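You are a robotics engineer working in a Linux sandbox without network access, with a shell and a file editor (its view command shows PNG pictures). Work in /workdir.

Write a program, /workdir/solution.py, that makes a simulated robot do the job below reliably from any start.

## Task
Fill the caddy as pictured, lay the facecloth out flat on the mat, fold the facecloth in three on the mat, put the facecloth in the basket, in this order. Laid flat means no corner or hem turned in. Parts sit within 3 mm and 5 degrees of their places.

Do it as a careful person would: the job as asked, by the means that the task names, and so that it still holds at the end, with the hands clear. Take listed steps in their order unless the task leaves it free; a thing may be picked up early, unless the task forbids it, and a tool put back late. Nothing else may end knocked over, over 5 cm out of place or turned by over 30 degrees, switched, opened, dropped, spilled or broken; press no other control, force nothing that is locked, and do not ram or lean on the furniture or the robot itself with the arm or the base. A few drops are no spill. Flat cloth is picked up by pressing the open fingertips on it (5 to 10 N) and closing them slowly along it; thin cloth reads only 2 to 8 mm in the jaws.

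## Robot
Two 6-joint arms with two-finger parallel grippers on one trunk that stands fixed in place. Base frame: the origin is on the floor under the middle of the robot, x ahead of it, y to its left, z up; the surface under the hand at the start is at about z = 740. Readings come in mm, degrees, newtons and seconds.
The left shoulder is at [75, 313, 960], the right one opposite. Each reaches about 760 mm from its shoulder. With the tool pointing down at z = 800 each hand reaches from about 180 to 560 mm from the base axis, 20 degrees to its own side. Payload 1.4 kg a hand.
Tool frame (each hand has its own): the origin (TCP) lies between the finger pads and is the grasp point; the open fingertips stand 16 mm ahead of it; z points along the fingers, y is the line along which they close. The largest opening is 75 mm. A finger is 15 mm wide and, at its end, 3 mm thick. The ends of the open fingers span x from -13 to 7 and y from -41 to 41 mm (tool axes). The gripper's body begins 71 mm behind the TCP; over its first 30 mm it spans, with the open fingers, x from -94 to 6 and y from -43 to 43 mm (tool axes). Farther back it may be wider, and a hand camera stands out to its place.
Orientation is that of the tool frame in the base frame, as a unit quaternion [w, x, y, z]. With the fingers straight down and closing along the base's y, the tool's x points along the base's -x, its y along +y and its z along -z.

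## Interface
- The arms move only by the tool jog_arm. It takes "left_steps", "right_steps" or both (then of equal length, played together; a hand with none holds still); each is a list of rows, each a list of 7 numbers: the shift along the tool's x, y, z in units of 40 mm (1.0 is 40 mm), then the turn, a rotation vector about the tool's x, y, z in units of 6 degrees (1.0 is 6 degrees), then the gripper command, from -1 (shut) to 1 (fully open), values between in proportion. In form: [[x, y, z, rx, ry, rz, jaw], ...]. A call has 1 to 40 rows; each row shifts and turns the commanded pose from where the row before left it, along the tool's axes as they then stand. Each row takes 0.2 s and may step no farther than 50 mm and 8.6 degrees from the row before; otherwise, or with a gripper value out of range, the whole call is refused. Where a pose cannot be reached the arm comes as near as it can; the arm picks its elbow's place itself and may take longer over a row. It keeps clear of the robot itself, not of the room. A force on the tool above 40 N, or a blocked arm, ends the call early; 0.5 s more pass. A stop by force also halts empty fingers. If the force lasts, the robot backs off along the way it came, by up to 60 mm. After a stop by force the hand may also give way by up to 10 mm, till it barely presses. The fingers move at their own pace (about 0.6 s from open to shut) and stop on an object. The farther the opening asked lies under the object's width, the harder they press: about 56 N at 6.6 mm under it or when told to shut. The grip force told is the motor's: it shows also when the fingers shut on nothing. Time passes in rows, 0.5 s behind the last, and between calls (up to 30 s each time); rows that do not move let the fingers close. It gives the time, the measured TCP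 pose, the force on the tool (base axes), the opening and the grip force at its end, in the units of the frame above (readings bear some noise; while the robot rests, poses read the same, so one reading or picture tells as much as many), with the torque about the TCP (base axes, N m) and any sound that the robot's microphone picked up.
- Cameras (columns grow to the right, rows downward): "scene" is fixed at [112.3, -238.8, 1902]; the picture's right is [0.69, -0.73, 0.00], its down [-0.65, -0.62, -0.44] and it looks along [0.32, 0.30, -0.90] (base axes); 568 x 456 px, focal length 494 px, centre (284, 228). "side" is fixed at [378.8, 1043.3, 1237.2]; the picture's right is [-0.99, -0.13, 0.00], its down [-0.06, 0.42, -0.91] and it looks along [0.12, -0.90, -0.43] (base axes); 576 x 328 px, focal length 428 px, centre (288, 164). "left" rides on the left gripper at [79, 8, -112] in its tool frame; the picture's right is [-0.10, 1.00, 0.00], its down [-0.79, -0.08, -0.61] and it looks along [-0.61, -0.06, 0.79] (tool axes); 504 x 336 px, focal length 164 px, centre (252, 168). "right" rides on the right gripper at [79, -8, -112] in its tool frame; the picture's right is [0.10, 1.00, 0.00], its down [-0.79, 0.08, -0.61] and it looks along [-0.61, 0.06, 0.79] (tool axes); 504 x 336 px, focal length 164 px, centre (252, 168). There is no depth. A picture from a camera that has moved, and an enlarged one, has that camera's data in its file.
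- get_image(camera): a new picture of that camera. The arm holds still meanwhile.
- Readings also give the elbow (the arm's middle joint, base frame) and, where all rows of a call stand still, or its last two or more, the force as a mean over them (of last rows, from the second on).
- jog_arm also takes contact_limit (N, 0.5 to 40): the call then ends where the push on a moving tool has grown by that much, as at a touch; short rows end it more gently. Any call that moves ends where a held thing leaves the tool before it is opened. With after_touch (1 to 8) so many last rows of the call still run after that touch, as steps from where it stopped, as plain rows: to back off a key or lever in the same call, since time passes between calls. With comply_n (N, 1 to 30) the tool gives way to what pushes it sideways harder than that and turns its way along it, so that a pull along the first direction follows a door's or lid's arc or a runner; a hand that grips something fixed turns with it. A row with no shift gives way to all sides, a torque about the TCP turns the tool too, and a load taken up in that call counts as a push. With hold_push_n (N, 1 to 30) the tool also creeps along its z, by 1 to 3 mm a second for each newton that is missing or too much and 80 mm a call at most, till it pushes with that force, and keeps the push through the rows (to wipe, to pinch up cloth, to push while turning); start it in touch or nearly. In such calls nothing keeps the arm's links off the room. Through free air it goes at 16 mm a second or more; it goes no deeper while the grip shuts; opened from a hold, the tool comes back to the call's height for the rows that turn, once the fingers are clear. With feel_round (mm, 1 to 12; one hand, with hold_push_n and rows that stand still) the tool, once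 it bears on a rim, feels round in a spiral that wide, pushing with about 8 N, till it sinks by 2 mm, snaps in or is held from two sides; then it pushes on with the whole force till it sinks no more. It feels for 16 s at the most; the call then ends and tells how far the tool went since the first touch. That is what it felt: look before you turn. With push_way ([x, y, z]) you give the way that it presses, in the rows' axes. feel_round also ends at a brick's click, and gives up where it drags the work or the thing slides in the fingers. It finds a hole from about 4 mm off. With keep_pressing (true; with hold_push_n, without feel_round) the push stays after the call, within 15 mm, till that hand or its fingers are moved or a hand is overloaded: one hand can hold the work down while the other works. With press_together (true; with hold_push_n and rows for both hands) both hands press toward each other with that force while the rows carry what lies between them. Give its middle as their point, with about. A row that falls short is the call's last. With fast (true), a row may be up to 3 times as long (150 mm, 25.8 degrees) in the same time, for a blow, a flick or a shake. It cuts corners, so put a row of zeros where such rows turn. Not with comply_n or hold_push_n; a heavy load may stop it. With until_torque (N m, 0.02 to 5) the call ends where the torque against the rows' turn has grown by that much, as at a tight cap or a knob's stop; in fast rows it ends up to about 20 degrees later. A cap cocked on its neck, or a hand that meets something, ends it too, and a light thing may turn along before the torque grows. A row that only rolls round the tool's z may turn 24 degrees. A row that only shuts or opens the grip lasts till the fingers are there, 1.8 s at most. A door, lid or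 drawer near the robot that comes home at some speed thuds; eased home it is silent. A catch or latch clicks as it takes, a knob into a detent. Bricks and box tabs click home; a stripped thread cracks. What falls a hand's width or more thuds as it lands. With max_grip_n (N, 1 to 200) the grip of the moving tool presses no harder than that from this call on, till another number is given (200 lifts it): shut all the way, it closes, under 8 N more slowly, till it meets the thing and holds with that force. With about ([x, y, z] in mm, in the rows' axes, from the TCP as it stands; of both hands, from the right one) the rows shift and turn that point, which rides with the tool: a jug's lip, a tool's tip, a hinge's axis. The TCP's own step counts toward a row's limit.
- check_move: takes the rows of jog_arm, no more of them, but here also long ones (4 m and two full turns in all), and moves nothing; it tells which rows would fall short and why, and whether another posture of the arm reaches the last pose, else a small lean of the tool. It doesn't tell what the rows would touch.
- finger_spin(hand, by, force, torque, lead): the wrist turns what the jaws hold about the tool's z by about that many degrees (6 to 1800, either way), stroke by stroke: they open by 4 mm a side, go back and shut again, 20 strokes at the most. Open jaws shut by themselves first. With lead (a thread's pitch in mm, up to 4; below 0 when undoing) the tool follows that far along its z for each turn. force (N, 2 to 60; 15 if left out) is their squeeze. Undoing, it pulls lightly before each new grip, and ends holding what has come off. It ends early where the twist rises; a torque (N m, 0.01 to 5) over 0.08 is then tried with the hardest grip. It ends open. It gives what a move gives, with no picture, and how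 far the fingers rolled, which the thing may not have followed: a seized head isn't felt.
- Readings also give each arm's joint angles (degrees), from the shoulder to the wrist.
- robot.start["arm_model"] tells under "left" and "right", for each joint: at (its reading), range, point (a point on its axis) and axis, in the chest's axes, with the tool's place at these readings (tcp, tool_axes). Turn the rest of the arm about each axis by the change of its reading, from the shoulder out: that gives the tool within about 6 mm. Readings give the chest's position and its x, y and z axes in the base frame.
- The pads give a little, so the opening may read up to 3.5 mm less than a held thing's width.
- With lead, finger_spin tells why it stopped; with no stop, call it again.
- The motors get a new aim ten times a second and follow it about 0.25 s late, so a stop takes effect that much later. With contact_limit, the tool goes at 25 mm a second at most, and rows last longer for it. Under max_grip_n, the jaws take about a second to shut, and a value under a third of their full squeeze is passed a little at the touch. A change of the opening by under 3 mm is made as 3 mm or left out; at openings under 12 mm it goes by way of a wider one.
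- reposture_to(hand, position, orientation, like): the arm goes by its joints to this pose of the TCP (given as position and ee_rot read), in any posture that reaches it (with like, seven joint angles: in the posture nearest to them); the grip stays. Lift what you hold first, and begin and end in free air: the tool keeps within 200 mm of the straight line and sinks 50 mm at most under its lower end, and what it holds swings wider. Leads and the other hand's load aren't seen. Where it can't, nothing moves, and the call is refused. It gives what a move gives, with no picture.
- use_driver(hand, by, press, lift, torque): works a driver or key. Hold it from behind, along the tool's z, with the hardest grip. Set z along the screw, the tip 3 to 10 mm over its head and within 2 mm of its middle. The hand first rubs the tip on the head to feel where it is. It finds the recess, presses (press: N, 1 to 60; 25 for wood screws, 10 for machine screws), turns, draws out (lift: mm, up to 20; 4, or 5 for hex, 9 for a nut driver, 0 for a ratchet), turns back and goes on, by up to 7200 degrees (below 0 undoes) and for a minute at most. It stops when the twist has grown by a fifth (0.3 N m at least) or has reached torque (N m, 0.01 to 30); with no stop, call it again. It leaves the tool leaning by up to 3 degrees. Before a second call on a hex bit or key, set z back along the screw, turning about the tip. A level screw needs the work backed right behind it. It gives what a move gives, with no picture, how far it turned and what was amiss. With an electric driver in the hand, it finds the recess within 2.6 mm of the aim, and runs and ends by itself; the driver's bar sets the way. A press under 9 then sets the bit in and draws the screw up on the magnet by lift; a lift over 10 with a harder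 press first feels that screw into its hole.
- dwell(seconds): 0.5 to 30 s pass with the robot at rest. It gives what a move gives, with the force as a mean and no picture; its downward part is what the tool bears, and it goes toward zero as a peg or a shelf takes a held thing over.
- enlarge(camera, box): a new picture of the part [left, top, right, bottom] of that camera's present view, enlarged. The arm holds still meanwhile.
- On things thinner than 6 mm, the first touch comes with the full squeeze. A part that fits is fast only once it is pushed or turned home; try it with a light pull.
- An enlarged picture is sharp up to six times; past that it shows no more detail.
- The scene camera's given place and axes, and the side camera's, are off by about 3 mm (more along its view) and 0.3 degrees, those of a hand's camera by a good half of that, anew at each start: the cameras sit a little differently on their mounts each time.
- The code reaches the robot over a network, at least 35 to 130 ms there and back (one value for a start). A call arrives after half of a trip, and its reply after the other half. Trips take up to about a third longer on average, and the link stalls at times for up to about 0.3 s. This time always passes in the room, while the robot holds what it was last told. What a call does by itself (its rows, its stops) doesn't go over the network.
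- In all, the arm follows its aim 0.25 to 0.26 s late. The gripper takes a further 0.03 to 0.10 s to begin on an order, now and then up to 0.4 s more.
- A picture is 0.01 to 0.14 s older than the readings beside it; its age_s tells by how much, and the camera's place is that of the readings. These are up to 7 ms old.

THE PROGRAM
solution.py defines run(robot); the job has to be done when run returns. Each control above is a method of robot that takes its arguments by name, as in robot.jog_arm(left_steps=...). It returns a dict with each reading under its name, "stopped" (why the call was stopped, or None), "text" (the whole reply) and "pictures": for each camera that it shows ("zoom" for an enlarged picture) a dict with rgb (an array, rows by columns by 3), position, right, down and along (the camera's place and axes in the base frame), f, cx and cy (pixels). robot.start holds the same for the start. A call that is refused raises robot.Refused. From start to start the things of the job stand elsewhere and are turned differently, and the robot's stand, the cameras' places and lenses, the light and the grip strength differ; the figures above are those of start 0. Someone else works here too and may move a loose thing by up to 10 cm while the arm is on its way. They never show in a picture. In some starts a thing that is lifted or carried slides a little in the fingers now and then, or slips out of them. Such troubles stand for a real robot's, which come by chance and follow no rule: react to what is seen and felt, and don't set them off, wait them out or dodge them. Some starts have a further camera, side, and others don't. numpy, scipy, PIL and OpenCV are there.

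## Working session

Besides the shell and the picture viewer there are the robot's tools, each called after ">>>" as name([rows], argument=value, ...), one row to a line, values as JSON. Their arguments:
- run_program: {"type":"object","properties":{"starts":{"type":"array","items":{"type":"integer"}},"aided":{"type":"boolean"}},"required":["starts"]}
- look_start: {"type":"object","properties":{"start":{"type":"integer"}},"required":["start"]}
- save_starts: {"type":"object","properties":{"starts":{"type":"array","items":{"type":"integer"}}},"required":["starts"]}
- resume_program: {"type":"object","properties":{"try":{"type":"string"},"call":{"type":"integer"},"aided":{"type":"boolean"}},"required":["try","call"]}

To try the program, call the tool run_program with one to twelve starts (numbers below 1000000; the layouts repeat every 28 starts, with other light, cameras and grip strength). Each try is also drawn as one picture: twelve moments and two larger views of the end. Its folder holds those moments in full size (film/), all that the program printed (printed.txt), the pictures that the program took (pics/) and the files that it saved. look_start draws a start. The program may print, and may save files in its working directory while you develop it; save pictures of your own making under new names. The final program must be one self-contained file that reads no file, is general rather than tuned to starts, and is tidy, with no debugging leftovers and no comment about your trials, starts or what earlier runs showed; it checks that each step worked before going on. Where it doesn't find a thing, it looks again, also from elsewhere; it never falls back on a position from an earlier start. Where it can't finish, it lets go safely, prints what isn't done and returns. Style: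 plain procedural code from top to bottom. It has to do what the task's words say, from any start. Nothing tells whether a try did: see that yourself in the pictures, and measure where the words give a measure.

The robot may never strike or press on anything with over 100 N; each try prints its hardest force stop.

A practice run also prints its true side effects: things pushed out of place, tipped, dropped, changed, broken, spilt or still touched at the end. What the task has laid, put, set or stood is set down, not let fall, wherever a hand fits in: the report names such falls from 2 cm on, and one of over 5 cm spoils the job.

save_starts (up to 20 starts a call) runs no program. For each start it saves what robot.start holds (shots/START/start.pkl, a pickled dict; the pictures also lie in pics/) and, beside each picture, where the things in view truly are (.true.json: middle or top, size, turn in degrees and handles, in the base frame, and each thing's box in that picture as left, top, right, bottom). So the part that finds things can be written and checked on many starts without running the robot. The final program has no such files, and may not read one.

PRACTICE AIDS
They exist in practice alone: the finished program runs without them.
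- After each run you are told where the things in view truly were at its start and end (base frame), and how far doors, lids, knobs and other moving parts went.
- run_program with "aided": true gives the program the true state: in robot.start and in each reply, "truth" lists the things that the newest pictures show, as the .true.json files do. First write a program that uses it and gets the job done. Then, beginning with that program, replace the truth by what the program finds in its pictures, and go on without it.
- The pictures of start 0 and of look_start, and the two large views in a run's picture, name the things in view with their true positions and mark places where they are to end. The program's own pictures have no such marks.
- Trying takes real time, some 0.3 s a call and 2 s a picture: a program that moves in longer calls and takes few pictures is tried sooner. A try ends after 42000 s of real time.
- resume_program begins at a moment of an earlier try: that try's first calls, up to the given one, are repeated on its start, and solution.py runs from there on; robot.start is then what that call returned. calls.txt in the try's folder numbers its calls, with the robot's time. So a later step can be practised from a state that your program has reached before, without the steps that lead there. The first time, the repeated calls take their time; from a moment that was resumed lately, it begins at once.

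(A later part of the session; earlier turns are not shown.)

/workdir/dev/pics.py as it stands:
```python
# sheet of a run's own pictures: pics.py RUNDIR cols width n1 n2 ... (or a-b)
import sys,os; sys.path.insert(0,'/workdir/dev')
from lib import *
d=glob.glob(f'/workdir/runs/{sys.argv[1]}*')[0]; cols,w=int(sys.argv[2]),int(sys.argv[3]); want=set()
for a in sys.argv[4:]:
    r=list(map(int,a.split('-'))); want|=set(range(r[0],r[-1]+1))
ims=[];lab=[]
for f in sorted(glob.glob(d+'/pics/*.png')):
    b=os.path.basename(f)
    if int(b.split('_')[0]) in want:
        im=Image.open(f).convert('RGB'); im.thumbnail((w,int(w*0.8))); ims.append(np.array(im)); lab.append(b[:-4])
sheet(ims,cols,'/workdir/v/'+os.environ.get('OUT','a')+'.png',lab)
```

```bash
cd /workdir && python3 dev/pics.py 030_start1021 4 380 32 37 38 52 53 55 75 79 80 85 86 91; sed -n 1,180p src/p5_items.py | grep -v "# dbg$"
```

```text
# ---------------------------------------------------------------- the toiletries

# Each has its origin at the middle of its foot, and its x along the longer side of its pocket.
ORANGE, PINK, BLUE, GOLD, WHITE, LABEL = 3, 4, 5, 6, 7, 8
ITEMS = {"shampoo": (ORANGE, vec(28, 28, 77)), "lotion": (WHITE, vec(28, 28, 77)),
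         "soap": (PINK, vec(50, 18, 48)), "dental kit": (BLUE, vec(25, 20, 85))}
BOTTLES = ("shampoo", "lotion")
SHOULDER, NECK, CAP_RADIUS = 57.0, 64.0, 9.5
POCKET_FLOOR = TABLE + 6


def colour_share(kind, c):
    """How surely (0 to 1) a balanced colour is of this kind."""
    red, yellow = -greenness(c), (c[..., 1] - c[..., 2]) / (lightness(c) + 0.05)
    if kind == ORANGE:
        return ramp(red, 0.12, 0.3) * ramp(yellow, 0.0, 0.04) * ramp(red - yellow, 0.0, 0.1)
    if kind == PINK:
        return ramp(red, 0.1, 0.2) * ramp(-yellow, -0.04, 0.0)
    if kind == BLUE:
        return ramp(-yellow, 0.05, 0.15) * ramp(-red, 0.0, 0.05)
    if kind == GOLD:
        return ramp(yellow, 0.16, 0.3) * ramp(red, -0.02, 0.06) * ramp(yellow - red, -0.1, 0.05) * ramp(lightness(c), 0.12, 0.2)
    return ramp(-np.abs(red), -0.24, -0.12) * ramp(-np.abs(yellow), -0.29, -0.2) * ramp(lightness(c), 0.17, 0.3)


def item_score(kinds, inner, outer, step):
    """Edge strength for the outline of a toiletry; about 1 is clear."""
    value = np.zeros(inner.shape[:-1])
    for kind in np.unique(kinds):
        colour = ORANGE if kind == LABEL else kind
        inside = colour_share(colour, inner) * (1 - colour_share(colour, outer) * (0.0 if kind == WHITE else 0.85))
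        value = np.where(kinds == kind, np.maximum(inside, colour_share(WHITE, inner) * (kind == LABEL)), value)
    return value * np.linalg.norm(step, axis=-1) / (lightness(inner + outer) * 0.08 + 0.04)


def item_parts(name):
    """Upright prisms (colour, corners, foot, top) that make up the item."""
    colour, size = ITEMS[name]
    if name in BOTTLES:
        ring = circle(1.0, 0, 36)[:, 0, :2]
        return [(colour, ring * size[0] / 2, 0.0, SHOULDER), (GOLD, ring * CAP_RADIUS, NECK, size[2])]
    return [(colour, size[:2] / 2 * [[1, 1], [-1, 1], [-1, -1], [1, -1]], 0.0, size[2])]


def prism_edges(corners, foot, top, kind):
    """Points on a prism's edges, with their kind and the faces (a point and the normal) to their left and right."""
    edges, faces = [], []
    for before, a, b in zip(np.roll(corners, 1, 0), corners, np.roll(corners, -1, 0)):
        normal, earlier = np.cross(at(b - a, 0), UP), np.cross(at(a - before, 0), UP)
        for p, q, left, right in ((at(a, top), at(b, top), UP, normal), (at(a, foot), at(b, foot), normal, -UP),
                                  (at(a, foot), at(a, top), earlier, normal)):
            edges.append(segment(p, q, 2.5 if p[2] != q[2] else 1.5))
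            faces.append(np.tile([left, right], (len(edges[-1]), 1, 1)))
    edges = np.concatenate(edges)
    return edges, np.concatenate(faces), np.where((kind == ORANGE) & (np.abs(edges[:, 0, 2] - 28) < 16), LABEL, kind)


ITEM_EDGES = {name: [np.concatenate(column) for column in
                     zip(*[prism_edges(corners, foot, top, kind) for kind, corners, foot, top in item_parts(name)])]
              for name in ITEMS}


def item_edges(cam, name, pose, whole_top=False):
    """The item's edges, and which of them form its outline as this camera sees it.

    A top face that shines loses its colour; with whole_top its near rim counts as well.
    """
    edges, faces, kinds = ITEM_EDGES[name]
    origin, R = pose
    eye = R.T @ (cam["position"] - origin) - edges[:, 0]
    left, right = ((faces[:, k] * eye).sum(1) > 0 for k in (0, 1))
    eye /= np.linalg.norm(eye, axis=1, keepdims=True)
    near_rim = whole_top & left & right & (edges[:, 0, 2] == ITEMS[name][1][2])
    outline = ((left != right) | near_rim) & (np.abs((eye * edges[:, 1]).sum(1)) < 0.95)
    if name in BOTTLES:
        outline &= ~np.isin(edges[:, 0, 2], (SHOULDER, NECK)) | (eye[:, 2] > 0.9)
    edges = posed(edges, origin, R)
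    edges[right, 1] *= -1
    return cam, edges, kinds, outline & ((edges[:, 0] - cam["position"]) @ cam["along"] > 25)


def resting_ways(name):
    """Orientations in which the item can rest on a table, each with the height of its middle; upright comes first."""
    size = ITEMS[name][1]
    ways = [(np.eye(3), size[2] / 2), (rot([np.pi / 2, 0, 0]), size[1] / 2)]
    return ways + [(rot([0, np.pi / 2, 0]), size[0] / 2)] * (name == "dental kit")


def resting_pose(name, way, x, floor):
    """The pose of an item that rests this way with its middle over x[:2], turned by x[2]."""
    R, height = resting_ways(name)[way]
    R = turn(x[2]) @ R
    return at(x, floor + height) - R[:, 2] * ITEMS[name][1][2] / 2, R


def resting_place(name, pose):
    """The way in which the item rests at this pose, and the place (x, y, yaw) of its middle."""
    way = int(np.argmax([abs(R[2] @ pose[1][2]) for R, _ in resting_ways(name)]))
    return way, np.r_[middle(name, pose)[:2], heading((pose[1] @ resting_ways(name)[way][0].T)[:, 0])]


def middle(name, pose):
    return pose[0] + pose[1][:, 2] * ITEMS[name][1][2] / 2


def upright(pose):
    return pose[1][2, 2] > 0.95


def beyond(points, place, size):
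    """How far the points lie outside a rectangle of this size at place (x, y, yaw); below 0 inside."""
    local = (np.asarray(points)[..., :2] - place[:2]) @ turn(place[2])[:2, :2]
    return (np.abs(local) - np.array(size) / 2).max(-1)


def floor_under(p):
    if beyond(p, S["caddy"], CADDY_SIZE) < -4:
        return CADDY_TOP
    return MAT_TOP if beyond(p, S["mat"], MAT_SIZE) < 0 else TABLE


def in_work_area(p):
    """Whether this place is on the table, in front of the instruction cards."""
    return -260 < p[0] - S["mat"][0] < 215 and -250 < p[1] - S["mat"][1] < 620


def colour_blobs(cam, image, kind, area):
    """Centres (pixels) of the patches of this colour that cover at least so many square mm, largest first."""
    mask = ndimage.binary_opening(colour_share(kind, cv2.GaussianBlur(image, (0, 0), 0.8)) > 0.5, np.ones((2, 2)))
    _, _, stats, centres = cv2.connectedComponentsWithStats(mask.astype(np.uint8))
    places = on_level(cam, centres + 0.5, TABLE + 40)
    sizes = stats[:, 4] * ((places - cam["position"]) @ cam["along"] / cam["f"]) ** 2
    return [centres[i] + 0.5 for i in np.argsort(-sizes) if i and sizes[i] > area and in_work_area(places[i])]


def outline_share(kinds, found):
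    """How much of the outline was found; a bottle's cap and body count equally."""
    shares = [found[part].sum() / max(12, part.sum()) for part in (kinds == GOLD, kinds != GOLD) if part.any()]
    return float(np.mean(shares)) if shares else 0.0


def fit_resting(cam, image, name, way, guess, reach=6.0):
    """Fit a resting item near the guess (x, y, yaw). Returns its pose and the share of its outline that was found."""
    floor = floor_under(guess)
    scale = cam["f"] / norm(at(guess, TABLE + 30) - cam["position"])
    x, kinds, found, _ = fit_edges(image, lambda x: item_edges(cam, name, resting_pose(name, way, x, floor + x[3])),
                                   np.r_[guess, 0], [10, 10, 15, 1.2],
                                   np.geomspace(max(3, reach * scale), max(2, 1.8 * scale), 4), item_score)
    return resting_pose(name, way, x, floor + x[3]), outline_share(kinds, found)


def search_item(cam, name, wider=None):
    """The pose of a loose item anywhere in this picture, standing or lying, or None; and how well it fits."""
    image, (colour, size) = balanced(cam, wider), ITEMS[name]
    marks = [(GOLD, 50, 70.0)] * (name in BOTTLES) + [(colour, 200, size[2] * 0.55)] * (colour != WHITE)
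    best, most = None, 0.45 if colour == WHITE else 0.33
    for pixel, mark in [(pixel, mark) for kind, area, mark in marks for pixel in colour_blobs(cam, image, kind, area)[:8]]:
        for way in range(len(resting_ways(name))):
            guesses = []
            for yaw in np.arange(0, 360 if way else 1, 12) if name in BOTTLES else np.arange(0, 180, 15):
                origin, R = resting_pose(name, way, vec(0, 0, yaw), floor_under(on_level(cam, pixel, TABLE + 40)))
                spot = origin + R[:, 2] * mark
                x = np.r_[(on_level(cam, pixel, spot[2]) - spot)[:2], yaw]
                gap = max(1.5, 3 * cam["f"] / norm(at(x, TABLE) - cam["position"]))
                model = item_edges(cam, name, (origin + at(x, 0), R))
                guesses.append((edge_support(image, *model, item_score, gap) / (model[3].sum() + 1), x))
            for support, x in sorted(guesses, key=lambda guess: -guess[0])[:2]:
                pose, share = fit_resting(cam, image, name, way, x) if support > 0.08 else (None, 0)
                share -= 0.08 * (way > 0)
                if share > most and (name not in BOTTLES or body_is_orange(cam, image, pose) == (colour == ORANGE)):
                    best, most = pose, share
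    return best, most


def body_is_orange(cam, image, pose):
    points = np.array([circle(12, z, 16)[:, 0] for z in range(6, 62, 5)]) @ pose[1].T + pose[0]
    return colour_share(ORANGE, sample(image, project(cam, points))).mean() > 0.15
```

View /workdir/v/a.png

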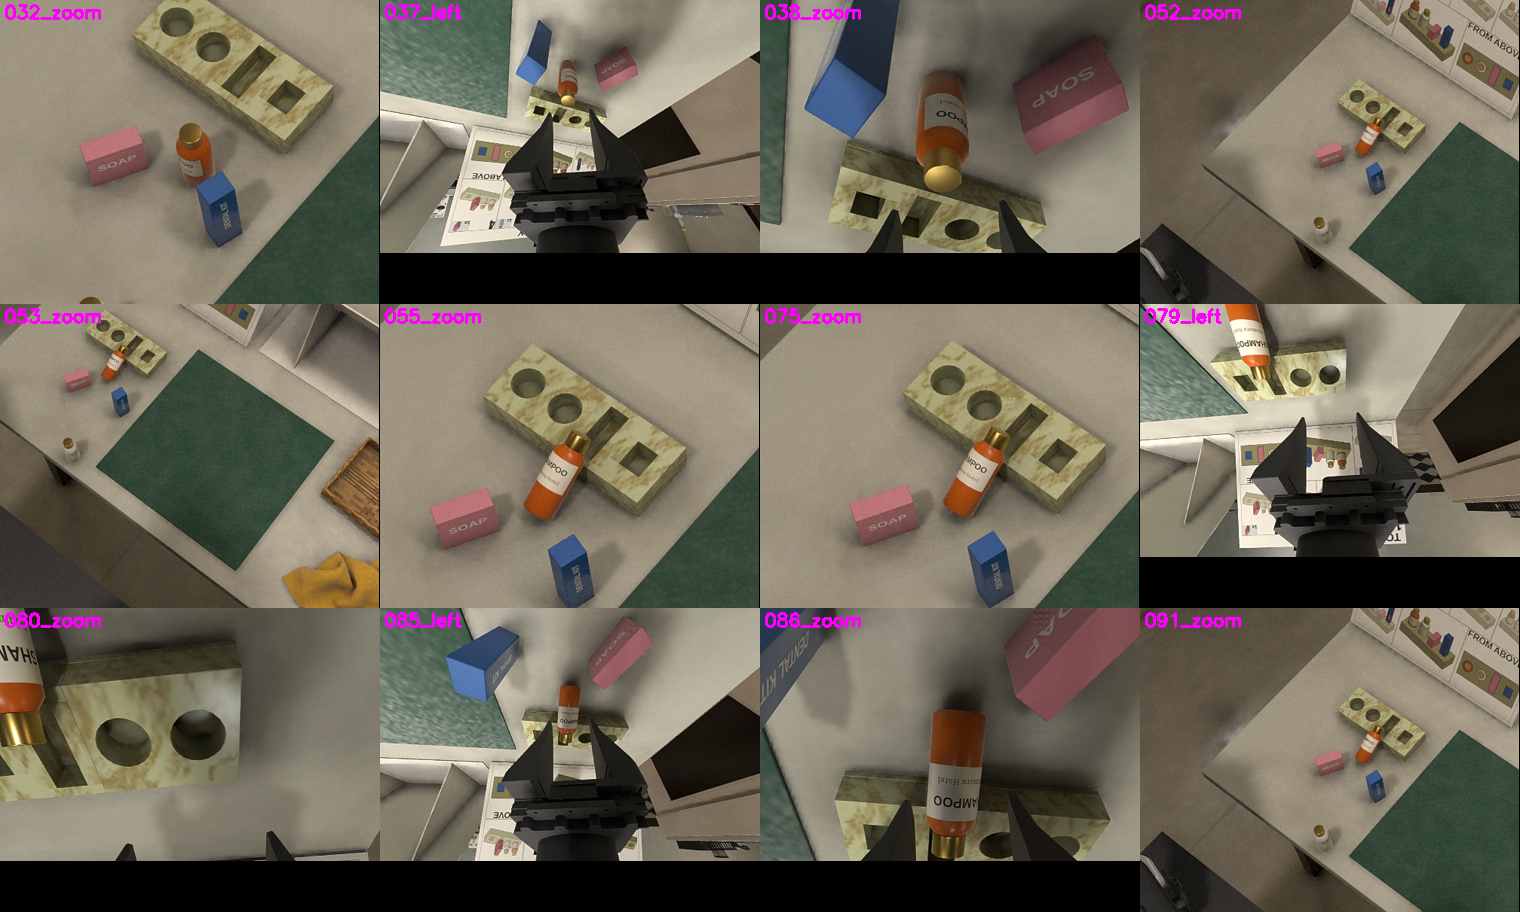

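```bash
cd /workdir; ls; ls src dev | head -100; wc -l src/*.py
```

```text
dev
log.txt
pics
runs
shots
solution.py
src
start0
v
dev:
__pycache__
_all.py
base0.py
build.py
calfit.pkl
cams.py
exp_cal.py
final_v1.py
final_v2.py
final_v3.py
h.py
head.py
kin.py
lib.py
lint.py
pics.py
r_tangle.py
seq.py
sh.py
shn.py
src_ctx3
src_ctx4
src_ctx5
src_ctx6
src_ctx7
src_ctx8
t_apart.py
t_bias.py
t_cal.py
t_cloth.py
t_col.py
t_corner.py
t_fit.py
t_fr2.py
t_fric.py
t_geo.py
t_held.py
t_items.py
t_model.py
t_neg.py
t_neg2.py
t_occ.py
t_occ2.py
t_occ3.py
t_one.py
t_park.py
t_plan.py
t_plan_cloth.py
t_reach.py
t_scene.py
t_seat.py
t_seat2.py
t_shrink.py
t_side.py
t_sight.py
t_stand.py
t_stand2.py
t_stiff.py
t_turn.py
t_wick.py
top.py
top2.py

src:
__pycache__
p1_motion.py
p2_moves.py
p3_vision.py
p4_world.py
p5_items.py
p6_plan.py
p7_caddy.py
p8_see_cloth.py
p9_cloth.py
pz_run.py
  140 src/p1_motion.py
  235 src/p2_moves.py
  148 src/p3_vision.py
  247 src/p4_world.py
  180 src/p5_items.py
  164 src/p6_plan.py
  341 src/p7_caddy.py
  165 src/p8_see_cloth.py
  420 src/p9_cloth.py
   45 src/pz_run.py
 2085 total
```

```bash
cd /workdir; cat src/p1*.py src/p2*.py
```

```text
"""Fill the toiletry caddy, lay the facecloth flat, fold it in three and put it in the basket."""
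from itertools import islice, product

import cv2
import numpy as np
from scipy import ndimage
from scipy.spatial.transform import Rotation

HANDS = ("left", "right")
SIDE = {"left": 1, "right": -1}
JOINTS = [0, 1, 3, 4, 5, 6]                 # the third reading belongs to no real joint
TABLE = 740.0
UP = np.array([0.0, 0.0, 1.0])
TIP = np.array([-3.0, 0.0, 16.0])           # middle of the fingertips, tool frame

S = {}                                      # the robot, its last reply and what has been learnt


# ---------------------------------------------------------------- geometry

def vec(*values):
    return np.array(values, float)


def norm(v):
    return float(np.linalg.norm(v))


def unit(v):
    return np.asarray(v, float) / max(norm(v), 1e-9)


def at(xy, z):
    return vec(xy[0], xy[1], z)


def rot(v):
    return Rotation.from_rotvec(v).as_matrix()


def rotvec(R):
    return Rotation.from_matrix(R).as_rotvec()


def turn(degrees):
    return rot(UP * np.radians(degrees))


def heading(v):
    return float(np.degrees(np.arctan2(v[1], v[0])))


def direction(degrees):
    return vec(np.cos(np.radians(degrees)), np.sin(np.radians(degrees)))


def wrap(degrees, period=360.0):
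    return (degrees + period / 2) % period - period / 2


def attitude(yaw, pitch=0.0, roll=0.0):
    """Fingers down, then leaning by pitch toward the heading yaw; they close across that heading."""
    return turn(yaw) @ rot([0, -np.radians(pitch), 0]) @ rot([np.radians(roll), 0, 0]) @ np.diag([-1.0, 1.0, -1.0])


def yaw_of(pose):
    return wrap(heading(pose[1][:, 1]) - 90)


def pitch_of(pose):
    return float(np.degrees(np.arccos(np.clip(-pose[1][2, 2], -1, 1))))


def combined(a, b):
    return a[0] + a[1] @ b[0], a[1] @ b[1]


def inverted(a):
    return -a[1].T @ a[0], a[1].T


def raised(pose, height):
    return pose[0] + UP * height, pose[1]


def from_shoulder(hand, p):
    return vec(p[0], p[1]) - S["arm"][hand]["points"][0][:2]


# ---------------------------------------------------------------- arm model

def load_arm(start, hand):
    model = start["arm_model"][hand]
    chest = np.array(start["chest position"])
    return {"at": np.array(model["at"])[JOINTS], "range": np.array(model["range"])[JOINTS],
            "points": np.array(model["point"])[JOINTS] + chest,
            "axes": np.array([unit(model["axis"][j]) for j in JOINTS]),
            "tcp": np.array(model["tcp"]) + chest,
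            "tool": Rotation.from_matrix(np.array(model["tool_axes"]).T).as_matrix()}


def forward(hand, q):
    """Tool position and orientation at the joint angles q, and each joint's axis and a point on it."""
    arm = S["arm"][hand]
    turns = rot(arm["axes"] * np.radians(q - arm["at"])[:, None])
    R, t, axes, points = np.eye(3), np.zeros(3), [], []
    for axis, point, Q in zip(arm["axes"], arm["points"], turns):
        axes.append(R @ axis)
        points.append(R @ point + t)
        t, R = t + R @ (point - Q @ point), R @ Q
    return R @ arm["tcp"] + t, R @ arm["tool"], np.array(axes), np.array(points)


def inverse(hand, P, R, q=None):
    """Joint angles for a tool pose, and the room (degrees) to the joint limits and to a straight elbow.

    Out of reach, the room is below 0 and the angles are those that come nearest.
    """
    low, high = S["arm"][hand]["range"].T
    low = np.maximum(low, [-180, -180, 15, -180, -180, -180])
    if q is None:
        q = vec(-SIDE[hand] * heading(from_shoulder(hand, P)), 35, 75, 50, 90, 0)
    best, least, damping = q, np.inf, 20.0
    for _ in range(30):
        p, r, axes, points = forward(hand, q)
        error = np.r_[P - p, 200 * rotvec(R @ r.T)]
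        if norm(error) < 0.02:
            return q, float(np.minimum((q - low) * [1, 1, 0.25, 1, 1, 1], high - q).min())
        if norm(error) < least:
            if least - norm(error) < 0.002:
                break
            best, least, left, damping = q, norm(error), error, max(20.0, damping / 4)
            J = np.r_[np.cross(axes, p - points).T, 200 * axes.T]
            pull = J.T @ left
            J = J * ~(((q <= low) & (pull < 0)) | ((q >= high) & (pull > 0)))
        else:
            damping *= 10
        step = np.degrees(np.linalg.solve(J.T @ J + damping * np.eye(6), J.T @ left))
        q = np.clip(best + step * min(1, 25 / max(1e-9, np.abs(step).max())), low, high)
    return best, -0.01 - least


# ---------------------------------------------------------------- where the hands truly are

# What lies between the readings and the truth: joint offsets, shift and tilt of the arm's base,
# shift and tilt of the hand camera on its mount.
ERROR_MEAN = np.r_[np.zeros(10), -1.0, np.zeros(6)]
ERROR_SPREAD = vec(0.7, 1.2, 1.2, 1.8, 1.8, 1.8, 7, 4, 4, 0.25, 0.4, 1.7, 1.7, 1.7, 0.2, 0.2, 0.2)
CAMERA_MOUNT = vec(79, 0, -112)
FRICTION = vec(0.22, 0.85, 0.6, 0.65, 0.55, 0.55)       # degrees by which each joint trails its command


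def angles(hand):
    """The joint angles, refined by the finer reading of the TCP's position."""
    q = np.array(S["reply"][hand + "_joint angles"])[JOINTS]
    P, _, axes, points = forward(hand, q)
    lever = np.radians(np.cross(axes, P - points)).T
    return q + lever.T @ np.linalg.solve(lever @ lever.T + 16 * np.eye(3), S["reply"][hand + "_position"] - P)


def reading(hand):
    return forward(hand, angles(hand))[:2]


def opening(hand):
    return S["reply"][hand + "_grip_width"]


def error_terms(hand, q, camera=False):
    """How each error shifts (mm) and turns (degrees) the tool, or its camera, about the TCP."""
    P, R, axes, points = forward(hand, q)

    def turning(about, pivots):
        return np.r_[np.radians(np.cross(about, P - pivots)).T, about.T]

    def shifting(ways):
        return np.r_[ways, np.zeros((3, 3))]

    mount = np.c_[shifting(R), turning(R.T, P + R @ CAMERA_MOUNT)]
    return np.c_[turning(axes, points), shifting(np.eye(3)), turning(np.eye(3)[:2], points[0]), mount * camera]


def hand_error(hand, q, camera=False):
    information, weighted = S["errors"][hand]
    return error_terms(hand, q, camera) @ np.linalg.solve(information, weighted)


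def learn_error(hand, q, seen, covariance):
    terms = error_terms(hand, q, camera=True)
    weight = np.linalg.inv(covariance + np.diag([0.8] * 3 + [0.15] * 3) ** 2)
    information, weighted = S["errors"][hand]
    S["errors"][hand] = information + terms.T @ weight @ terms, weighted + terms.T @ weight @ seen


def tool_pose(hand):
    P, R = reading(hand)
    error = hand_error(hand, angles(hand))
    return P + error[:3], rot(np.radians(error[3:])) @ R


def solve(hand, P, R, q=None):
    """The joint readings at which the tool truly has this pose, and the room to the joint limits."""
    q, room = inverse(hand, P, R, q)
    for _ in range(2):
        error = hand_error(hand, q)
        q, room = inverse(hand, P - error[:3], rot(-np.radians(error[3:])) @ R, q)
    return q, room


def reachable(hand, poses, room=5.0):
    return all(solve(hand, P, R)[1] >= room for P, R in poses)


# ---------------------------------------------------------------- moving

def begin(robot):
    S.clear()
    S.update(robot=robot, start=robot.start, reply=robot.start, arm={}, errors={}, aim={}, jaw={},
             mat=None, caddy=None, basket=None, items={}, seated=[])
    for hand in HANDS:
        S["arm"][hand] = load_arm(robot.start, hand)
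        S["errors"][hand] = np.diag(ERROR_SPREAD ** -2), ERROR_MEAN / ERROR_SPREAD ** 2
        S["aim"][hand] = angles(hand)
        S["jaw"][hand] = 75.0


def send(tracks, jaws=None, ease=False, **options):
    """Play rows that lead each hand through its list of joint aims. Returns why it stopped early, or None.

    The fingers get their new opening at once or, with ease, little by little.
    """
    before = dict(S["jaw"])
    S["jaw"].update(jaws or {})
    count = max(len(track) for track in tracks.values())
    for first in range(0, count, 40):
        steps, played = {}, {}
        for hand, track in tracks.items():
            played[hand] = [S["aim"][hand]] + list(track[first:first + 40])
            poses = [forward(hand, q)[:2] for q in played[hand]]
            widths = np.linspace(before[hand] if ease else S["jaw"][hand], S["jaw"][hand], count + 1)[first + 1:]
            steps[hand + "_steps"] = [[*map(float, R0.T @ (P1 - P0) / 40), *map(float, np.degrees(rotvec(R0.T @ R1)) / 6),
                                       float(np.clip(width / 37.5 - 1, -1, 1))]
                                      for (P0, R0), (P1, R1), width in zip(poses, poses[1:], widths)]
        S["reply"] = S["robot"].jog_arm(**steps, **options)
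        stopped = S["reply"]["stopped"]
        for hand, track in played.items():
            if not (stopped or ease) and norm(forward(hand, track[-1])[0] - reading(hand)[0]) > 45:
                stopped = "fell short"
                print("FELL SHORT", [line for line in S["reply"]["text"].split("\n") if ": [" not in line])  # dbg
        if stopped: print("STOPPED", S["reply"]["clock"], stopped[:150], count, {h: (reading(h)[0], angles(h), S["reply"][h + "_wrist_force"], np.array(t)[-12::3].round().tolist()) for h, t in played.items()})  # dbg
        for hand, track in played.items():
            S["aim"][hand] = angles(hand) if stopped else track[-1]
            if stopped == "fell short":
                renew_aim(hand, S["aim"][hand])
        if stopped:
            return stopped
    return None


def between(hand, q0, q1, count, straight):
    """Joint aims from q0 to q1, with the tool on a straight line if asked and possible, else with the joints turning evenly."""
    shares = np.arange(1, count + 1) / count
    even = [q0 + s * (q1 - q0) for s in shares]
    if not straight:
        return even
    (P0, R0), (P1, R1) = forward(hand, q0)[:2], forward(hand, q1)[:2]
    line = [inverse(hand, P0 + s * (P1 - P0), R0 @ rot(s * rotvec(R0.T @ R1)), q) for s, q in zip(shares, even)]
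    return [q for q, _ in line] if min(room for _, room in line) > -15 else even


def row_length(hand, track, speed):
    poses = [forward(hand, q)[:2] for q in track]
    return max(max(norm(P1 - P0) / min(48, speed * 0.2), np.degrees(norm(rotvec(R0.T @ R1))) / 8.3)
               for (P0, R0), (P1, R1) in zip(poses, poses[1:]))


def move_joints(goals, jaws=None, speed=240, straight=True, still=0, **options):
    """Take the hands through equally long lists of joint aims, in step with each other."""
    tracks = {hand: [S["aim"][hand]] for hand in goals}
    for leg in zip(*goals.values()):
        count, length = 1, 2.0
        while length > 1:
            parts = {hand: [tracks[hand][-1]] + between(hand, tracks[hand][-1], q, count, straight)
                     for hand, q in zip(goals, leg)}
            length = max(row_length(hand, part, speed) for hand, part in parts.items())
            if length > 1 and count > 60:
                straight = False
            count = int(np.ceil(count * length))
        for hand, part in parts.items():
            tracks[hand] += part[1:]
    return send({hand: track[1:] + track[-1:] * still for hand, track in tracks.items()}, jaws, **options)


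def move(paths, jaws=None, **options):
    """Take the hands through equally long lists of true tool poses."""
    return move_joints({hand: [solve(hand, P, R)[0] for P, R in path] for hand, path in paths.items()}, jaws, **options)


def grip(jaws, rows=1, **options):
    return send({hand: [S["aim"][hand]] * rows for hand in jaws}, jaws, **options)


def press(hand, force, rows, **options):
    """Let the tool creep straight down till it pushes with this force."""
    return grip({hand: S["jaw"][hand]}, rows, hold_push_n=force, push_way=(reading(hand)[1].T @ -UP).tolist(), **options)


def renew_aim(hand, q):
    """Give the arm an absolute aim, since a call that presses or falls short shifts it by an amount that is not told."""
    P, R = forward(hand, q)[:2]
    try:
        S["reply"] = S["robot"].reposture_to(hand=hand, position=P.tolist(), like=list(S["reply"][hand + "_joint angles"]),
                                             orientation=np.roll(Rotation.from_matrix(R).as_quat(), 1).tolist())
    except S["robot"].Refused:
        import sys; print("REPOSTURE REFUSED", hand, P, sys.exc_info()[1])  # dbg
        return
    S["aim"][hand] = q


def creep(goals, point=np.zeros(3), insist=False, speed=60):
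    """One short step to true tool poses, each joint led by its friction; point (tool frame) is kept exact.

    With insist, a joint that has stuck short of its goal is led farther than before.
    """
    aims = {}
    for hand, (P, R) in goals.items():
        q, aim = angles(hand), S["aim"][hand]
        gap = solve(hand, P, R, q)[0] - q
        gap *= 15 / max(15, np.abs(gap).max())
        p, r, axes, points = forward(hand, q)
        lever = np.cross(axes, p + r @ point - points).T
        idle = np.where(np.abs(gap) < [0, 0, 0, 0.4, 0.4, 0.4], gap, 0)
        gap = gap - idle
        gap[:3] += np.linalg.lstsq(lever[:, :3], lever @ idle, rcond=0.05)[0]
        way = np.sign(gap) * (np.abs(gap) > [0.05, 0.08, 0.12, 0, 0, 0])
        lead = np.abs(gap) + 0.7 * FRICTION
        if insist:
            lead = np.maximum(lead, way * (aim - q) + np.minimum(np.abs(gap), 0.4 * FRICTION))
        aims[hand] = [np.where(way != 0, q + way * lead, aim)]
    return move_joints(aims, speed=speed, straight=False)


def settle(goals, tolerance=1.5, tries=4, point=np.zeros(3)):
    """Creep until every hand is at its goal. Returns whether they all are."""
    for attempt in range(tries + 1):
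        off = {}
        for hand, (P, R) in goals.items():
            p, r = tool_pose(hand)
            if norm(P + R @ point - p - r @ point) > tolerance or np.degrees(norm(rotvec(R @ r.T))) > 1.2:
                off[hand] = P, R
        if not off or attempt == tries or creep(off, point, insist=attempt > 0):
            return not off


def rise(hands, height, **options):
    """Straight up to this height, the fingers leaning outward as far as the arm needs."""
    paths = {}
    for hand in hands:
        P, R = tool_pose(hand)
        if P[2] < height - 10:
            out = unit(from_shoulder(hand, P))
            choices = [(at(P[:2] - back * out, height), rot(np.radians(lean) * vec(out[1], -out[0], 0)) @ R)
                       for back in (0, 20, 40, 80) for lean in (0, 5, 10, 20, 30)]
            paths[hand] = [next((pose for pose in choices if reachable(hand, [pose], 2)), choices[-1])]
    return move(paths, **options) if paths else None


def park(hands=HANDS):
    """Swing the hands out to the sides, where they hide nothing from the scene camera."""
    rise(hands, 880)
    rest = vec(-75, 5, 104, 62, 90, 0)
    away = [hand for hand in hands if np.abs(S["aim"][hand] - rest).max() > 5]
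    if away:
        move_joints({hand: [np.r_[S["aim"][hand][0] - 15, rest[1:]], rest] if S["aim"][hand][0] > -40 else [rest] * 2
                     for hand in away}, straight=False)
```

```bash
cd /workdir; cat src/p3*.py src/p4*.py
```

```text
# ---------------------------------------------------------------- cameras and edge fitting

def camera_axes(cam):
    return Rotation.from_matrix(np.array([cam["right"], cam["down"], cam["along"]]).T).as_matrix()


def placed(cam, position, axes):
    return dict(cam, position=position, right=axes[:, 0], down=axes[:, 1], along=axes[:, 2])


def project(cam, points):
    d = np.asarray(points, float) - cam["position"]
    depth = np.maximum(d @ cam["along"], 1.0)
    return np.stack([cam["cx"] + cam["f"] * (d @ cam["right"]) / depth,
                     cam["cy"] + cam["f"] * (d @ cam["down"]) / depth], -1)


def on_level(cam, pixels, z):
    """Where the rays through these pixels meet the height z."""
    uv = (np.asarray(pixels, float) - [cam["cx"], cam["cy"]]) / cam["f"]
    rays = uv[..., :1] * cam["right"] + uv[..., 1:] * cam["down"] + cam["along"]
    return cam["position"] + rays * (z - cam["position"][2]) / np.minimum(rays[..., 2:], -1e-3)


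def in_picture(cam, pixels, margin=0):
    height, width = cam["rgb"].shape[:2]
    return ((pixels > margin) & (pixels < [width - margin, height - margin])).all(-1)


def sample(image, pixels):
    uv = (pixels - 0.5).astype(np.float32)
    return cv2.remap(image, uv[..., 0], uv[..., 1], cv2.INTER_LINEAR, borderMode=cv2.BORDER_REPLICATE)


def table_colour(cam):
    """The commonest pale, nearly grey colour in the picture."""
    pixels = cam["rgb"][::3, ::3].reshape(-1, 3) + 1.0
    light = pixels.mean(1)
    grey = pixels.min(1) > 0.62 * pixels.max(1)
    pale = grey & (light > 0.6 * np.percentile(light, 95))
    return np.median(pixels[pale], axis=0) if pale.sum() > 100 else np.full(3, np.median(light))


def balanced(cam, wider=None):
    """The picture in units of the table's colour. A close one may show no table, and takes its hue from a wider one."""
    colour = table_colour(cam)
    if wider is not None:
        colour = unit(table_colour(wider)) * norm(colour)
    return (cam["rgb"] / colour).astype(np.float32)


def segment(a, b, spacing):
    """Points along an edge and its direction; the inside lies to the left, seen from outside the body."""
    count = max(2, int(norm(b - a) / spacing))
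    share = (np.arange(count)[:, None] + 0.5) / count
    return np.stack([a + share * (b - a), np.tile(unit(b - a), (count, 1))], 1)


def rectangle(sx, sy, z, spacing, y=0.0):
    c = [vec(a * sx / 2, y + b * sy / 2, z) for a, b in ((1, 1), (-1, 1), (-1, -1), (1, -1))]
    return [segment(c[i], c[(i + 1) % 4], spacing) for i in range(4)]


def circle(radius, z, count, y=0.0):
    a = np.linspace(0, 2 * np.pi, count, endpoint=False)
    return np.stack([np.c_[radius * np.cos(a), y + radius * np.sin(a), z + 0 * a],
                     np.c_[-np.sin(a), np.cos(a), 0 * a]], 1)


def posed(edges, origin, R):
    return np.stack([edges[:, 0] @ R.T + origin, edges[:, 1] @ R.T], 1)


def edge_pixels(cam, edges):
    """The edge points in the picture and their outward normals."""
    uv = project(cam, edges[:, 0])
    along = project(cam, edges[:, 0] + 0.2 * edges[:, 1]) - uv
    along /= np.linalg.norm(along, axis=1, keepdims=True) + 1e-9
    return uv, np.c_[-along[:, 1], along[:, 0]]


def search_edges(image, uv, normals, reach, kinds, score):
    """For each point the offset along its normal of the best edge within reach, and its strength."""
    offsets = np.arange(-reach - 3.5, reach + 3.51, 0.5)
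    lines = sample(image, uv[:, None] + normals[:, None] * offsets[:, None])
    wide = ndimage.uniform_filter1d(lines, 3, axis=1)
    step = ndimage.gaussian_filter1d(lines, 1.6, axis=1, order=1)[:, 6:-6] * 4
    size, offsets = np.linalg.norm(step, axis=-1), offsets[7:-7]
    a, b, c = size[:, :-2], size[:, 1:-1], size[:, 2:]
    value = np.clip(score(kinds[:, None], wide[:, :-12], wide[:, 12:], step)[:, 1:-1], 0, None) * (b >= a) * (b >= c)
    best = np.arange(len(uv)), (np.sqrt(value) * (1 - 0.4 * (offsets / (reach + 1)) ** 2)).argmax(1)
    shift = np.clip(0.25 * (a - c) / np.minimum(a - 2 * b + c, -1e-6), -0.25, 0.25)
    return offsets[best[1]] + shift[best], value[best]


def fit_edges(image, model, x, spread, reaches, score, prior=None):
    """Fit the parameters x so that model(x) = (camera, edges, kinds, visible) lies on the picture's edges.

    Returns the parameters, the kinds of the visible points, which of those found their edge, and the covariance.
    """
    x, spread = np.array(x, float), np.array(spread, float)
    prior = x.copy() if prior is None else np.array(prior, float)
    for reach in reaches:
        cam, edges, kinds, visible = model(x)
        uv, normals = edge_pixels(cam, edges)
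        use = visible & in_picture(cam, uv, 4)
        if use.sum() < 6:
            return x, kinds[use], np.zeros(use.sum(), bool), np.diag(spread ** 2)
        uv, normals = uv[use], normals[use]
        offset, strength = search_edges(image, uv, normals, reach, kinds[use], score)
        J = np.zeros((len(uv), len(x)))
        for i, nudge in enumerate(np.diag(spread * 0.01)):
            cam, edges = model(x + nudge)[:2]
            J[:, i] = ((project(cam, edges[use, 0]) - uv) * normals).sum(1) * 100
        step = np.zeros(len(x))
        for scale in np.geomspace(reach / 2, max(0.5, reach / 6), 8):
            weight = np.clip(strength - 0.3, 0, 1) / (1 + ((offset - J @ step) / scale) ** 2) ** 2 / scale ** 2 / 4
            H = J.T @ (J * weight[:, None]) + np.eye(len(x))
            step = np.linalg.solve(H, J.T @ (weight * offset) + (prior - x) / spread)
        x = x + step * spread
    found = (strength > 0.5) & (np.abs(offset - J @ step) < max(1.0, reach / 2))
    return x, kinds[use], found, np.linalg.inv(H) * np.outer(spread, spread)


def edge_support(image, cam, edges, kinds, visible, score, gap):
    """How well the edges lie on the picture, judged from colours gap pixels to either side."""
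    uv, normals = edge_pixels(cam, edges)
    inner, outer = sample(image, uv + gap * np.stack([-normals, normals]))
    value = np.clip(score(kinds, inner, outer, outer - inner), 0, 1.5)
    return float((value * (visible & in_picture(cam, uv, 2))).sum())


def ramp(value, low, high):
    return np.clip((value - low) / (high - low), 0, 1)


def lightness(c):
    return c.mean(-1)


def greenness(c):
    return (c[..., 1] - c[..., 0]) / (lightness(c) + 0.05)


def yellowness(c):
    return ((c[..., 0] + c[..., 1]) / 2 - c[..., 2]) / (lightness(c) + 0.05)


# ---------------------------------------------------------------- the mat and the caddy as landmarks

MAT_SIZE, MAT_TOP = (340.0, 350.0), TABLE + 4
CADDY_SIZE, CADDY_TOP = (66.0, 170.0), TABLE + 28
POCKETS = {"shampoo": (62.0, 30.0, None), "lotion": (21.0, 30.0, None),
           "soap": (-19.0, 52.0, 20.0), "dental kit": (-60.0, 27.0, 22.0)}
MAT_EDGE, CADDY_EDGE, POCKET_EDGE = 0, 1, 2
MAT_EDGES = np.concatenate(rectangle(*MAT_SIZE, MAT_TOP, 7))
CADDY_EDGES = np.concatenate(rectangle(*CADDY_SIZE, CADDY_TOP, 4))
POCKET_EDGES = np.concatenate([circle(a / 2, CADDY_TOP, 36, y) if b is None
                               else np.concatenate(rectangle(a, b, CADDY_TOP, 2.6, y)) for y, a, b in POCKETS.values()])


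def landmark_score(kinds, inner, outer, step):
    """Edge strength for the green mat on the table, the caddy's top, and its dark pockets; about 1 is clear."""
    lighter = lightness(step)
    mat = lighter / 0.1 * ramp(greenness(inner), 0.03, 0.12) * ramp(-greenness(outer), -0.12, -0.06) \
        * ramp(lightness(outer), 0.35, 0.55) * ramp(-yellowness(outer), -0.25, -0.15)
    on_top = ramp(yellowness(inner), 0.08, 0.18) * ramp(lightness(inner), 0.35, 0.55) * ramp(greenness(inner), -0.3, -0.2)
    rim = (np.abs(lighter) / 0.15 + np.maximum(0, step[..., 2] - step[..., 1]) / 0.08) * on_top \
        * ramp(lightness(outer), 0.15, 0.25)
    pocket = lighter / 0.12 * ramp(yellowness(outer), 0.08, 0.18) * ramp(greenness(outer), -0.3, -0.2) \
        * ramp(lightness(outer) / (lightness(inner) + 0.01), 1.15, 1.5) * ramp(yellowness(inner), 0.0, 0.1)
    return np.where(kinds == MAT_EDGE, mat, np.where(kinds == CADDY_EDGE, rim, pocket))


def landmark_edges(cam, mat=None, caddy=None):
    """Edges of the mat and the caddy, each given as (x, y, yaw), as this camera sees them."""
    edges, kinds = [], []
    if mat is not None:
        e = posed(MAT_EDGES, at(mat, 0), turn(mat[2]))
        facing = (np.cross(e[:, 1], UP) * (cam["position"] - e[:, 0])).sum(1) > 0
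        e[facing, 0, 2] = TABLE
        edges.append(e)
        kinds.append(np.full(len(e), MAT_EDGE))
    if caddy is not None:
        for kind, local in ((CADDY_EDGE, CADDY_EDGES), (POCKET_EDGE, POCKET_EDGES)):
            edges.append(posed(local, at(caddy, 0), turn(caddy[2])))
            kinds.append(np.full(len(local), kind))
    edges = np.concatenate(edges)
    return cam, edges, np.concatenate(kinds), (edges[:, 0] - cam["position"]) @ cam["along"] > 30


def nudged(cam, x, pivot):
    """The camera shifted by x[:3] (mm) and turned about the pivot by x[3:] (degrees)."""
    Q = rot(np.radians(x[3:6]))
    return placed(cam, pivot + x[:3] + Q @ (cam["position"] - pivot), Q @ camera_axes(cam))


# ---------------------------------------------------------------- looking

def scene_view(points=None):
    """A new scene picture, enlarged round the points if any are given, with the camera's place put right."""
    if points is None:
        cam = S["robot"].get_image(camera="scene")["pictures"]["scene"]
    else:
        cam = enlarged("scene", S["scene"], points)
    return placed(cam, S["scene"]["position"], camera_axes(S["scene"]))


def enlarged(name, cam, points):
    size = vec(*cam["rgb"].shape[1::-1])
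    uv = project(cam, points)
    low = np.clip(uv.min(0) - 3, 0, size - 24)
    high = np.clip(uv.max(0) + 3, low + 24, size)
    return S["robot"].enlarge(camera=name, box=[int(v) for v in (*low, *high)])["pictures"]["zoom"]


def block(centre, half_x, half_y, top=TABLE, yaw=0.0):
    corners = np.array([[a * half_x, b * half_y, z] for a in (-1, 1) for b in (-1, 1) for z in (TABLE, top)])
    return corners @ turn(yaw).T + at(centre, 0)


def level_grid(low, high, z, step):
    x, y = np.meshgrid(np.arange(low[0], high[0], step), np.arange(low[1], high[1], step), indexing="ij")
    return np.stack([x, y, np.full_like(x, z)], -1)


def from_above(cam, image, grid):
    uv = project(cam, grid)
    return sample(image, uv) * in_picture(cam, uv)[..., None]


def best_matches(evidence, grid, template, half, yaws, count=1):
    """Slide and turn template(x, y), which is 1 where evidence is expected and -1 where not. Gives (score, pose)s."""
    step = grid[1, 0, 0] - grid[0, 0, 0]
    axis = np.arange(-int(half / step), int(half / step) + 1) * step
    x, y = np.meshgrid(axis, axis, indexing="ij")
    found = []
    for yaw in yaws:
        c, s = direction(yaw)
        kernel = template(c * x + s * y, c * y - s * x).astype(np.float32)
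        fit = cv2.filter2D(evidence.astype(np.float32), -1, kernel / kernel.clip(0).sum(), borderType=cv2.BORDER_CONSTANT)
        index = np.unravel_index(fit.argmax(), fit.shape)
        found.append((float(fit[index]), vec(*grid[index][:2], yaw)))
    return sorted(found, key=lambda match: -match[0])[:count]


def slab(x, y, size, margin):
    """A template: 1 on a rectangle, -1 on a margin round it."""
    out = np.maximum(np.abs(x) - size[0] / 2, np.abs(y) - size[1] / 2)
    return (out < 0) * 2.0 - (out < margin)


def guess_mat(cam):
    grid = level_grid((150, -500), (900, 500), MAT_TOP, 5)
    colours = from_above(cam, balanced(cam), grid)
    green = (greenness(colours) > 0.15) & (lightness(colours) < 0.8) & (yellowness(colours) < 0.25)
    score, pose = best_matches(green, grid, lambda x, y: slab(x, y, MAT_SIZE, 30), 290, range(-45, 45, 3))[0]
    return pose if score > 0.3 else None


def fit_mat(cam, guess):
    """The mat's pose and, from its known size, a better place for the camera."""
    def model(x):
        return landmark_edges(nudged(cam, x, cam["position"]), mat=x[6:])

    x, _, found, _ = fit_edges(balanced(cam), model, np.r_[np.zeros(6), guess], [2, 2, 5, 0.2, 0.2, 0.2, 60, 60, 10],
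                               [24, 12, 6, 3, 2], landmark_score)
    return (x[6:], model(x)[0]) if found.sum() > 60 else (None, cam)


def guess_caddy(cam):
    def template(x, y):
        shape = slab(x, y, CADDY_SIZE, 12)
        for centre, a, b in POCKETS.values():
            shape[np.hypot(x, y - centre) < a / 2 if b is None else slab(x, y - centre, (a, b), 0) > 0] = -1
        return shape

    grid = level_grid((200, -100), (850, 750), CADDY_TOP, 2.5)
    colours = from_above(cam, balanced(cam), grid)
    stone = ramp(yellowness(colours), 0.1, 0.2) * ramp(greenness(colours), -0.3, -0.15) * ramp(lightness(colours), 0.55, 0.8)
    return [pose for score, pose in best_matches(stone, grid, template, 110, range(-180, 180, 6), 8) if score > 0.25]


def fit_caddy(cam, guesses):
    image, best, most = balanced(cam), None, 110
    for guess in guesses:
        x, _, found, _ = fit_edges(image, lambda x: landmark_edges(cam, caddy=x), guess, [20, 20, 10],
                                   [16, 8, 4, 2, 2], landmark_score)
        if found.sum() > most:
            best, most = x, found.sum()
    return best


def views_of(place, enlarge=()):
    """Pictures of this place, taken as they are asked for: from the scene camera, then from each hand held high.

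    The scene camera's is the whole view, or one enlarged round each set of points given.
    """
    park()
    for points in enlarge or [None]:
        yield scene_view(points)
    for hand in sorted(HANDS, key=lambda hand: -SIDE[hand] * place[1]):
        toward = unit(from_shoulder(hand, place))
        P = at(place[:2] - toward * max(150, norm(from_shoulder(hand, place)) - 330), 980)
        move({hand: [(P, attitude(heading(toward), 15))]}, straight=False, still=1)
        cam = hand_view(hand)
        park([hand])
        yield cam


def find_mat():
    S["scene"] = S["start"]["pictures"]["scene"]
    for cam in views_of(vec(480, 0)):
        guess = guess_mat(cam)
        if guess is not None:
            S["mat"], cam = fit_mat(scene_view(block(guess, 195, 200, yaw=guess[2])), guess)
            if S["mat"] is not None:
                S["scene"] = placed(S["scene"], cam["position"], camera_axes(cam))
                return True
    return False


def find_caddy():
    """Find the caddy, or see whether it is still where it was."""
    def closely(guesses):
        return fit_caddy(scene_view(block(guesses[0], 70, 115, yaw=guesses[0][2])), guesses) if guesses else None

    park()
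    seen = None if S["caddy"] is None else closely([S["caddy"]])
    for cam in views_of(S["mat"][:2] + [80, 300]) if seen is None else []:
        seen = closely(guess_caddy(cam))
        if seen is not None:
            break
    if seen is not None and (S["caddy"] is None or norm(seen - S["caddy"]) > 2):
        S["caddy"] = seen
    print("caddy", seen)  # dbg
    return seen is not None


def hand_view(hand, points=None):
    """A picture from the hand, enlarged round the points if any are given, placed as the arm model has it."""
    P, error = reading(hand)[0], hand_error(hand, angles(hand), camera=True)
    if points is None:
        cam = S["robot"].get_image(camera=hand)["pictures"][hand]
    else:
        cam = enlarged(hand, nudged(carried_camera(hand), error, P), points)
    return nudged(cam, error, P)


def carried_camera(hand):
    """The hand's camera where the present readings put it."""
    start = S["start"]
    cam = start["pictures"][hand]
    P, R = reading(hand)
    Q = R @ Rotation.from_quat(np.roll(start[hand + "_ee_rot"], -1)).as_matrix().T
    return placed(cam, P + Q @ (cam["position"] - start[hand + "_position"]), Q @ camera_axes(cam))


def sight_landmarks(hand, wide=False):
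    """Look from the hand, measure where it is from the mat and the caddy, and learn from that."""
    cam = S["wide view"] = S["robot"].get_image(camera=hand)["pictures"][hand]
    image, P, q = balanced(cam), reading(hand)[0], angles(hand)
    expected = hand_error(hand, q, camera=True)

    def model(x):
        return landmark_edges(nudged(cam, x, P), S["mat"], S["caddy"])

    starts = [expected]
    if wide:
        blurred = cv2.GaussianBlur(image, (0, 0), 1.5)
        turns = np.stack(np.meshgrid(*[np.arange(-6, 7, 3.0)] * 3), -1).reshape(-1, 3)
        starts = sorted((expected + np.r_[0, 0, 0, t] for t in turns),
                        key=lambda x: -edge_support(blurred, *model(x), landmark_score, 4))[:3]
    fits = [fit_edges(image, model, x, [12, 12, 12, 4, 4, 4], [12, 8, 5, 3, 2, 2] if wide else [6, 4, 3, 2, 2],
                      landmark_score, expected) for x in starts]
    x, _, found, covariance = max(fits, key=lambda fit: fit[2].sum())
    if found.sum() >= 90:
        learn_error(hand, q, x, covariance)
    return found.sum() >= 90


def calibrate(hand):
    """Learn the arm's errors by looking at the mat and the caddy from several poses over the table."""
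    side, good = SIDE[hand], 0
    views = [(-150, 150, 200, -35, 10), (-40, 20, 170, 25, 28), (-110, 0, 140, -45, 5), (-60, 190, 140, -10, 25)]
    for dx, dy, height, swivel, pitch in views + [(dx - 30, dy + 30, h + 40, 0, p + 10) for dx, dy, h, _, p in views]:
        P = at(S["mat"][:2] + [dx, side * dy], TABLE + height)
        leans = [attitude(heading(from_shoulder(hand, P)) + side * swivel, pitch + more) for more in range(0, 31, 5)]
        R = next((R for R in leans if reachable(hand, [(P, R)])), None)
        if R is not None and good < 4:
            move({hand: [(P, R)]}, straight=False, still=1)
            good += sight_landmarks(hand, wide=good < 2)
    return good >= 2
```

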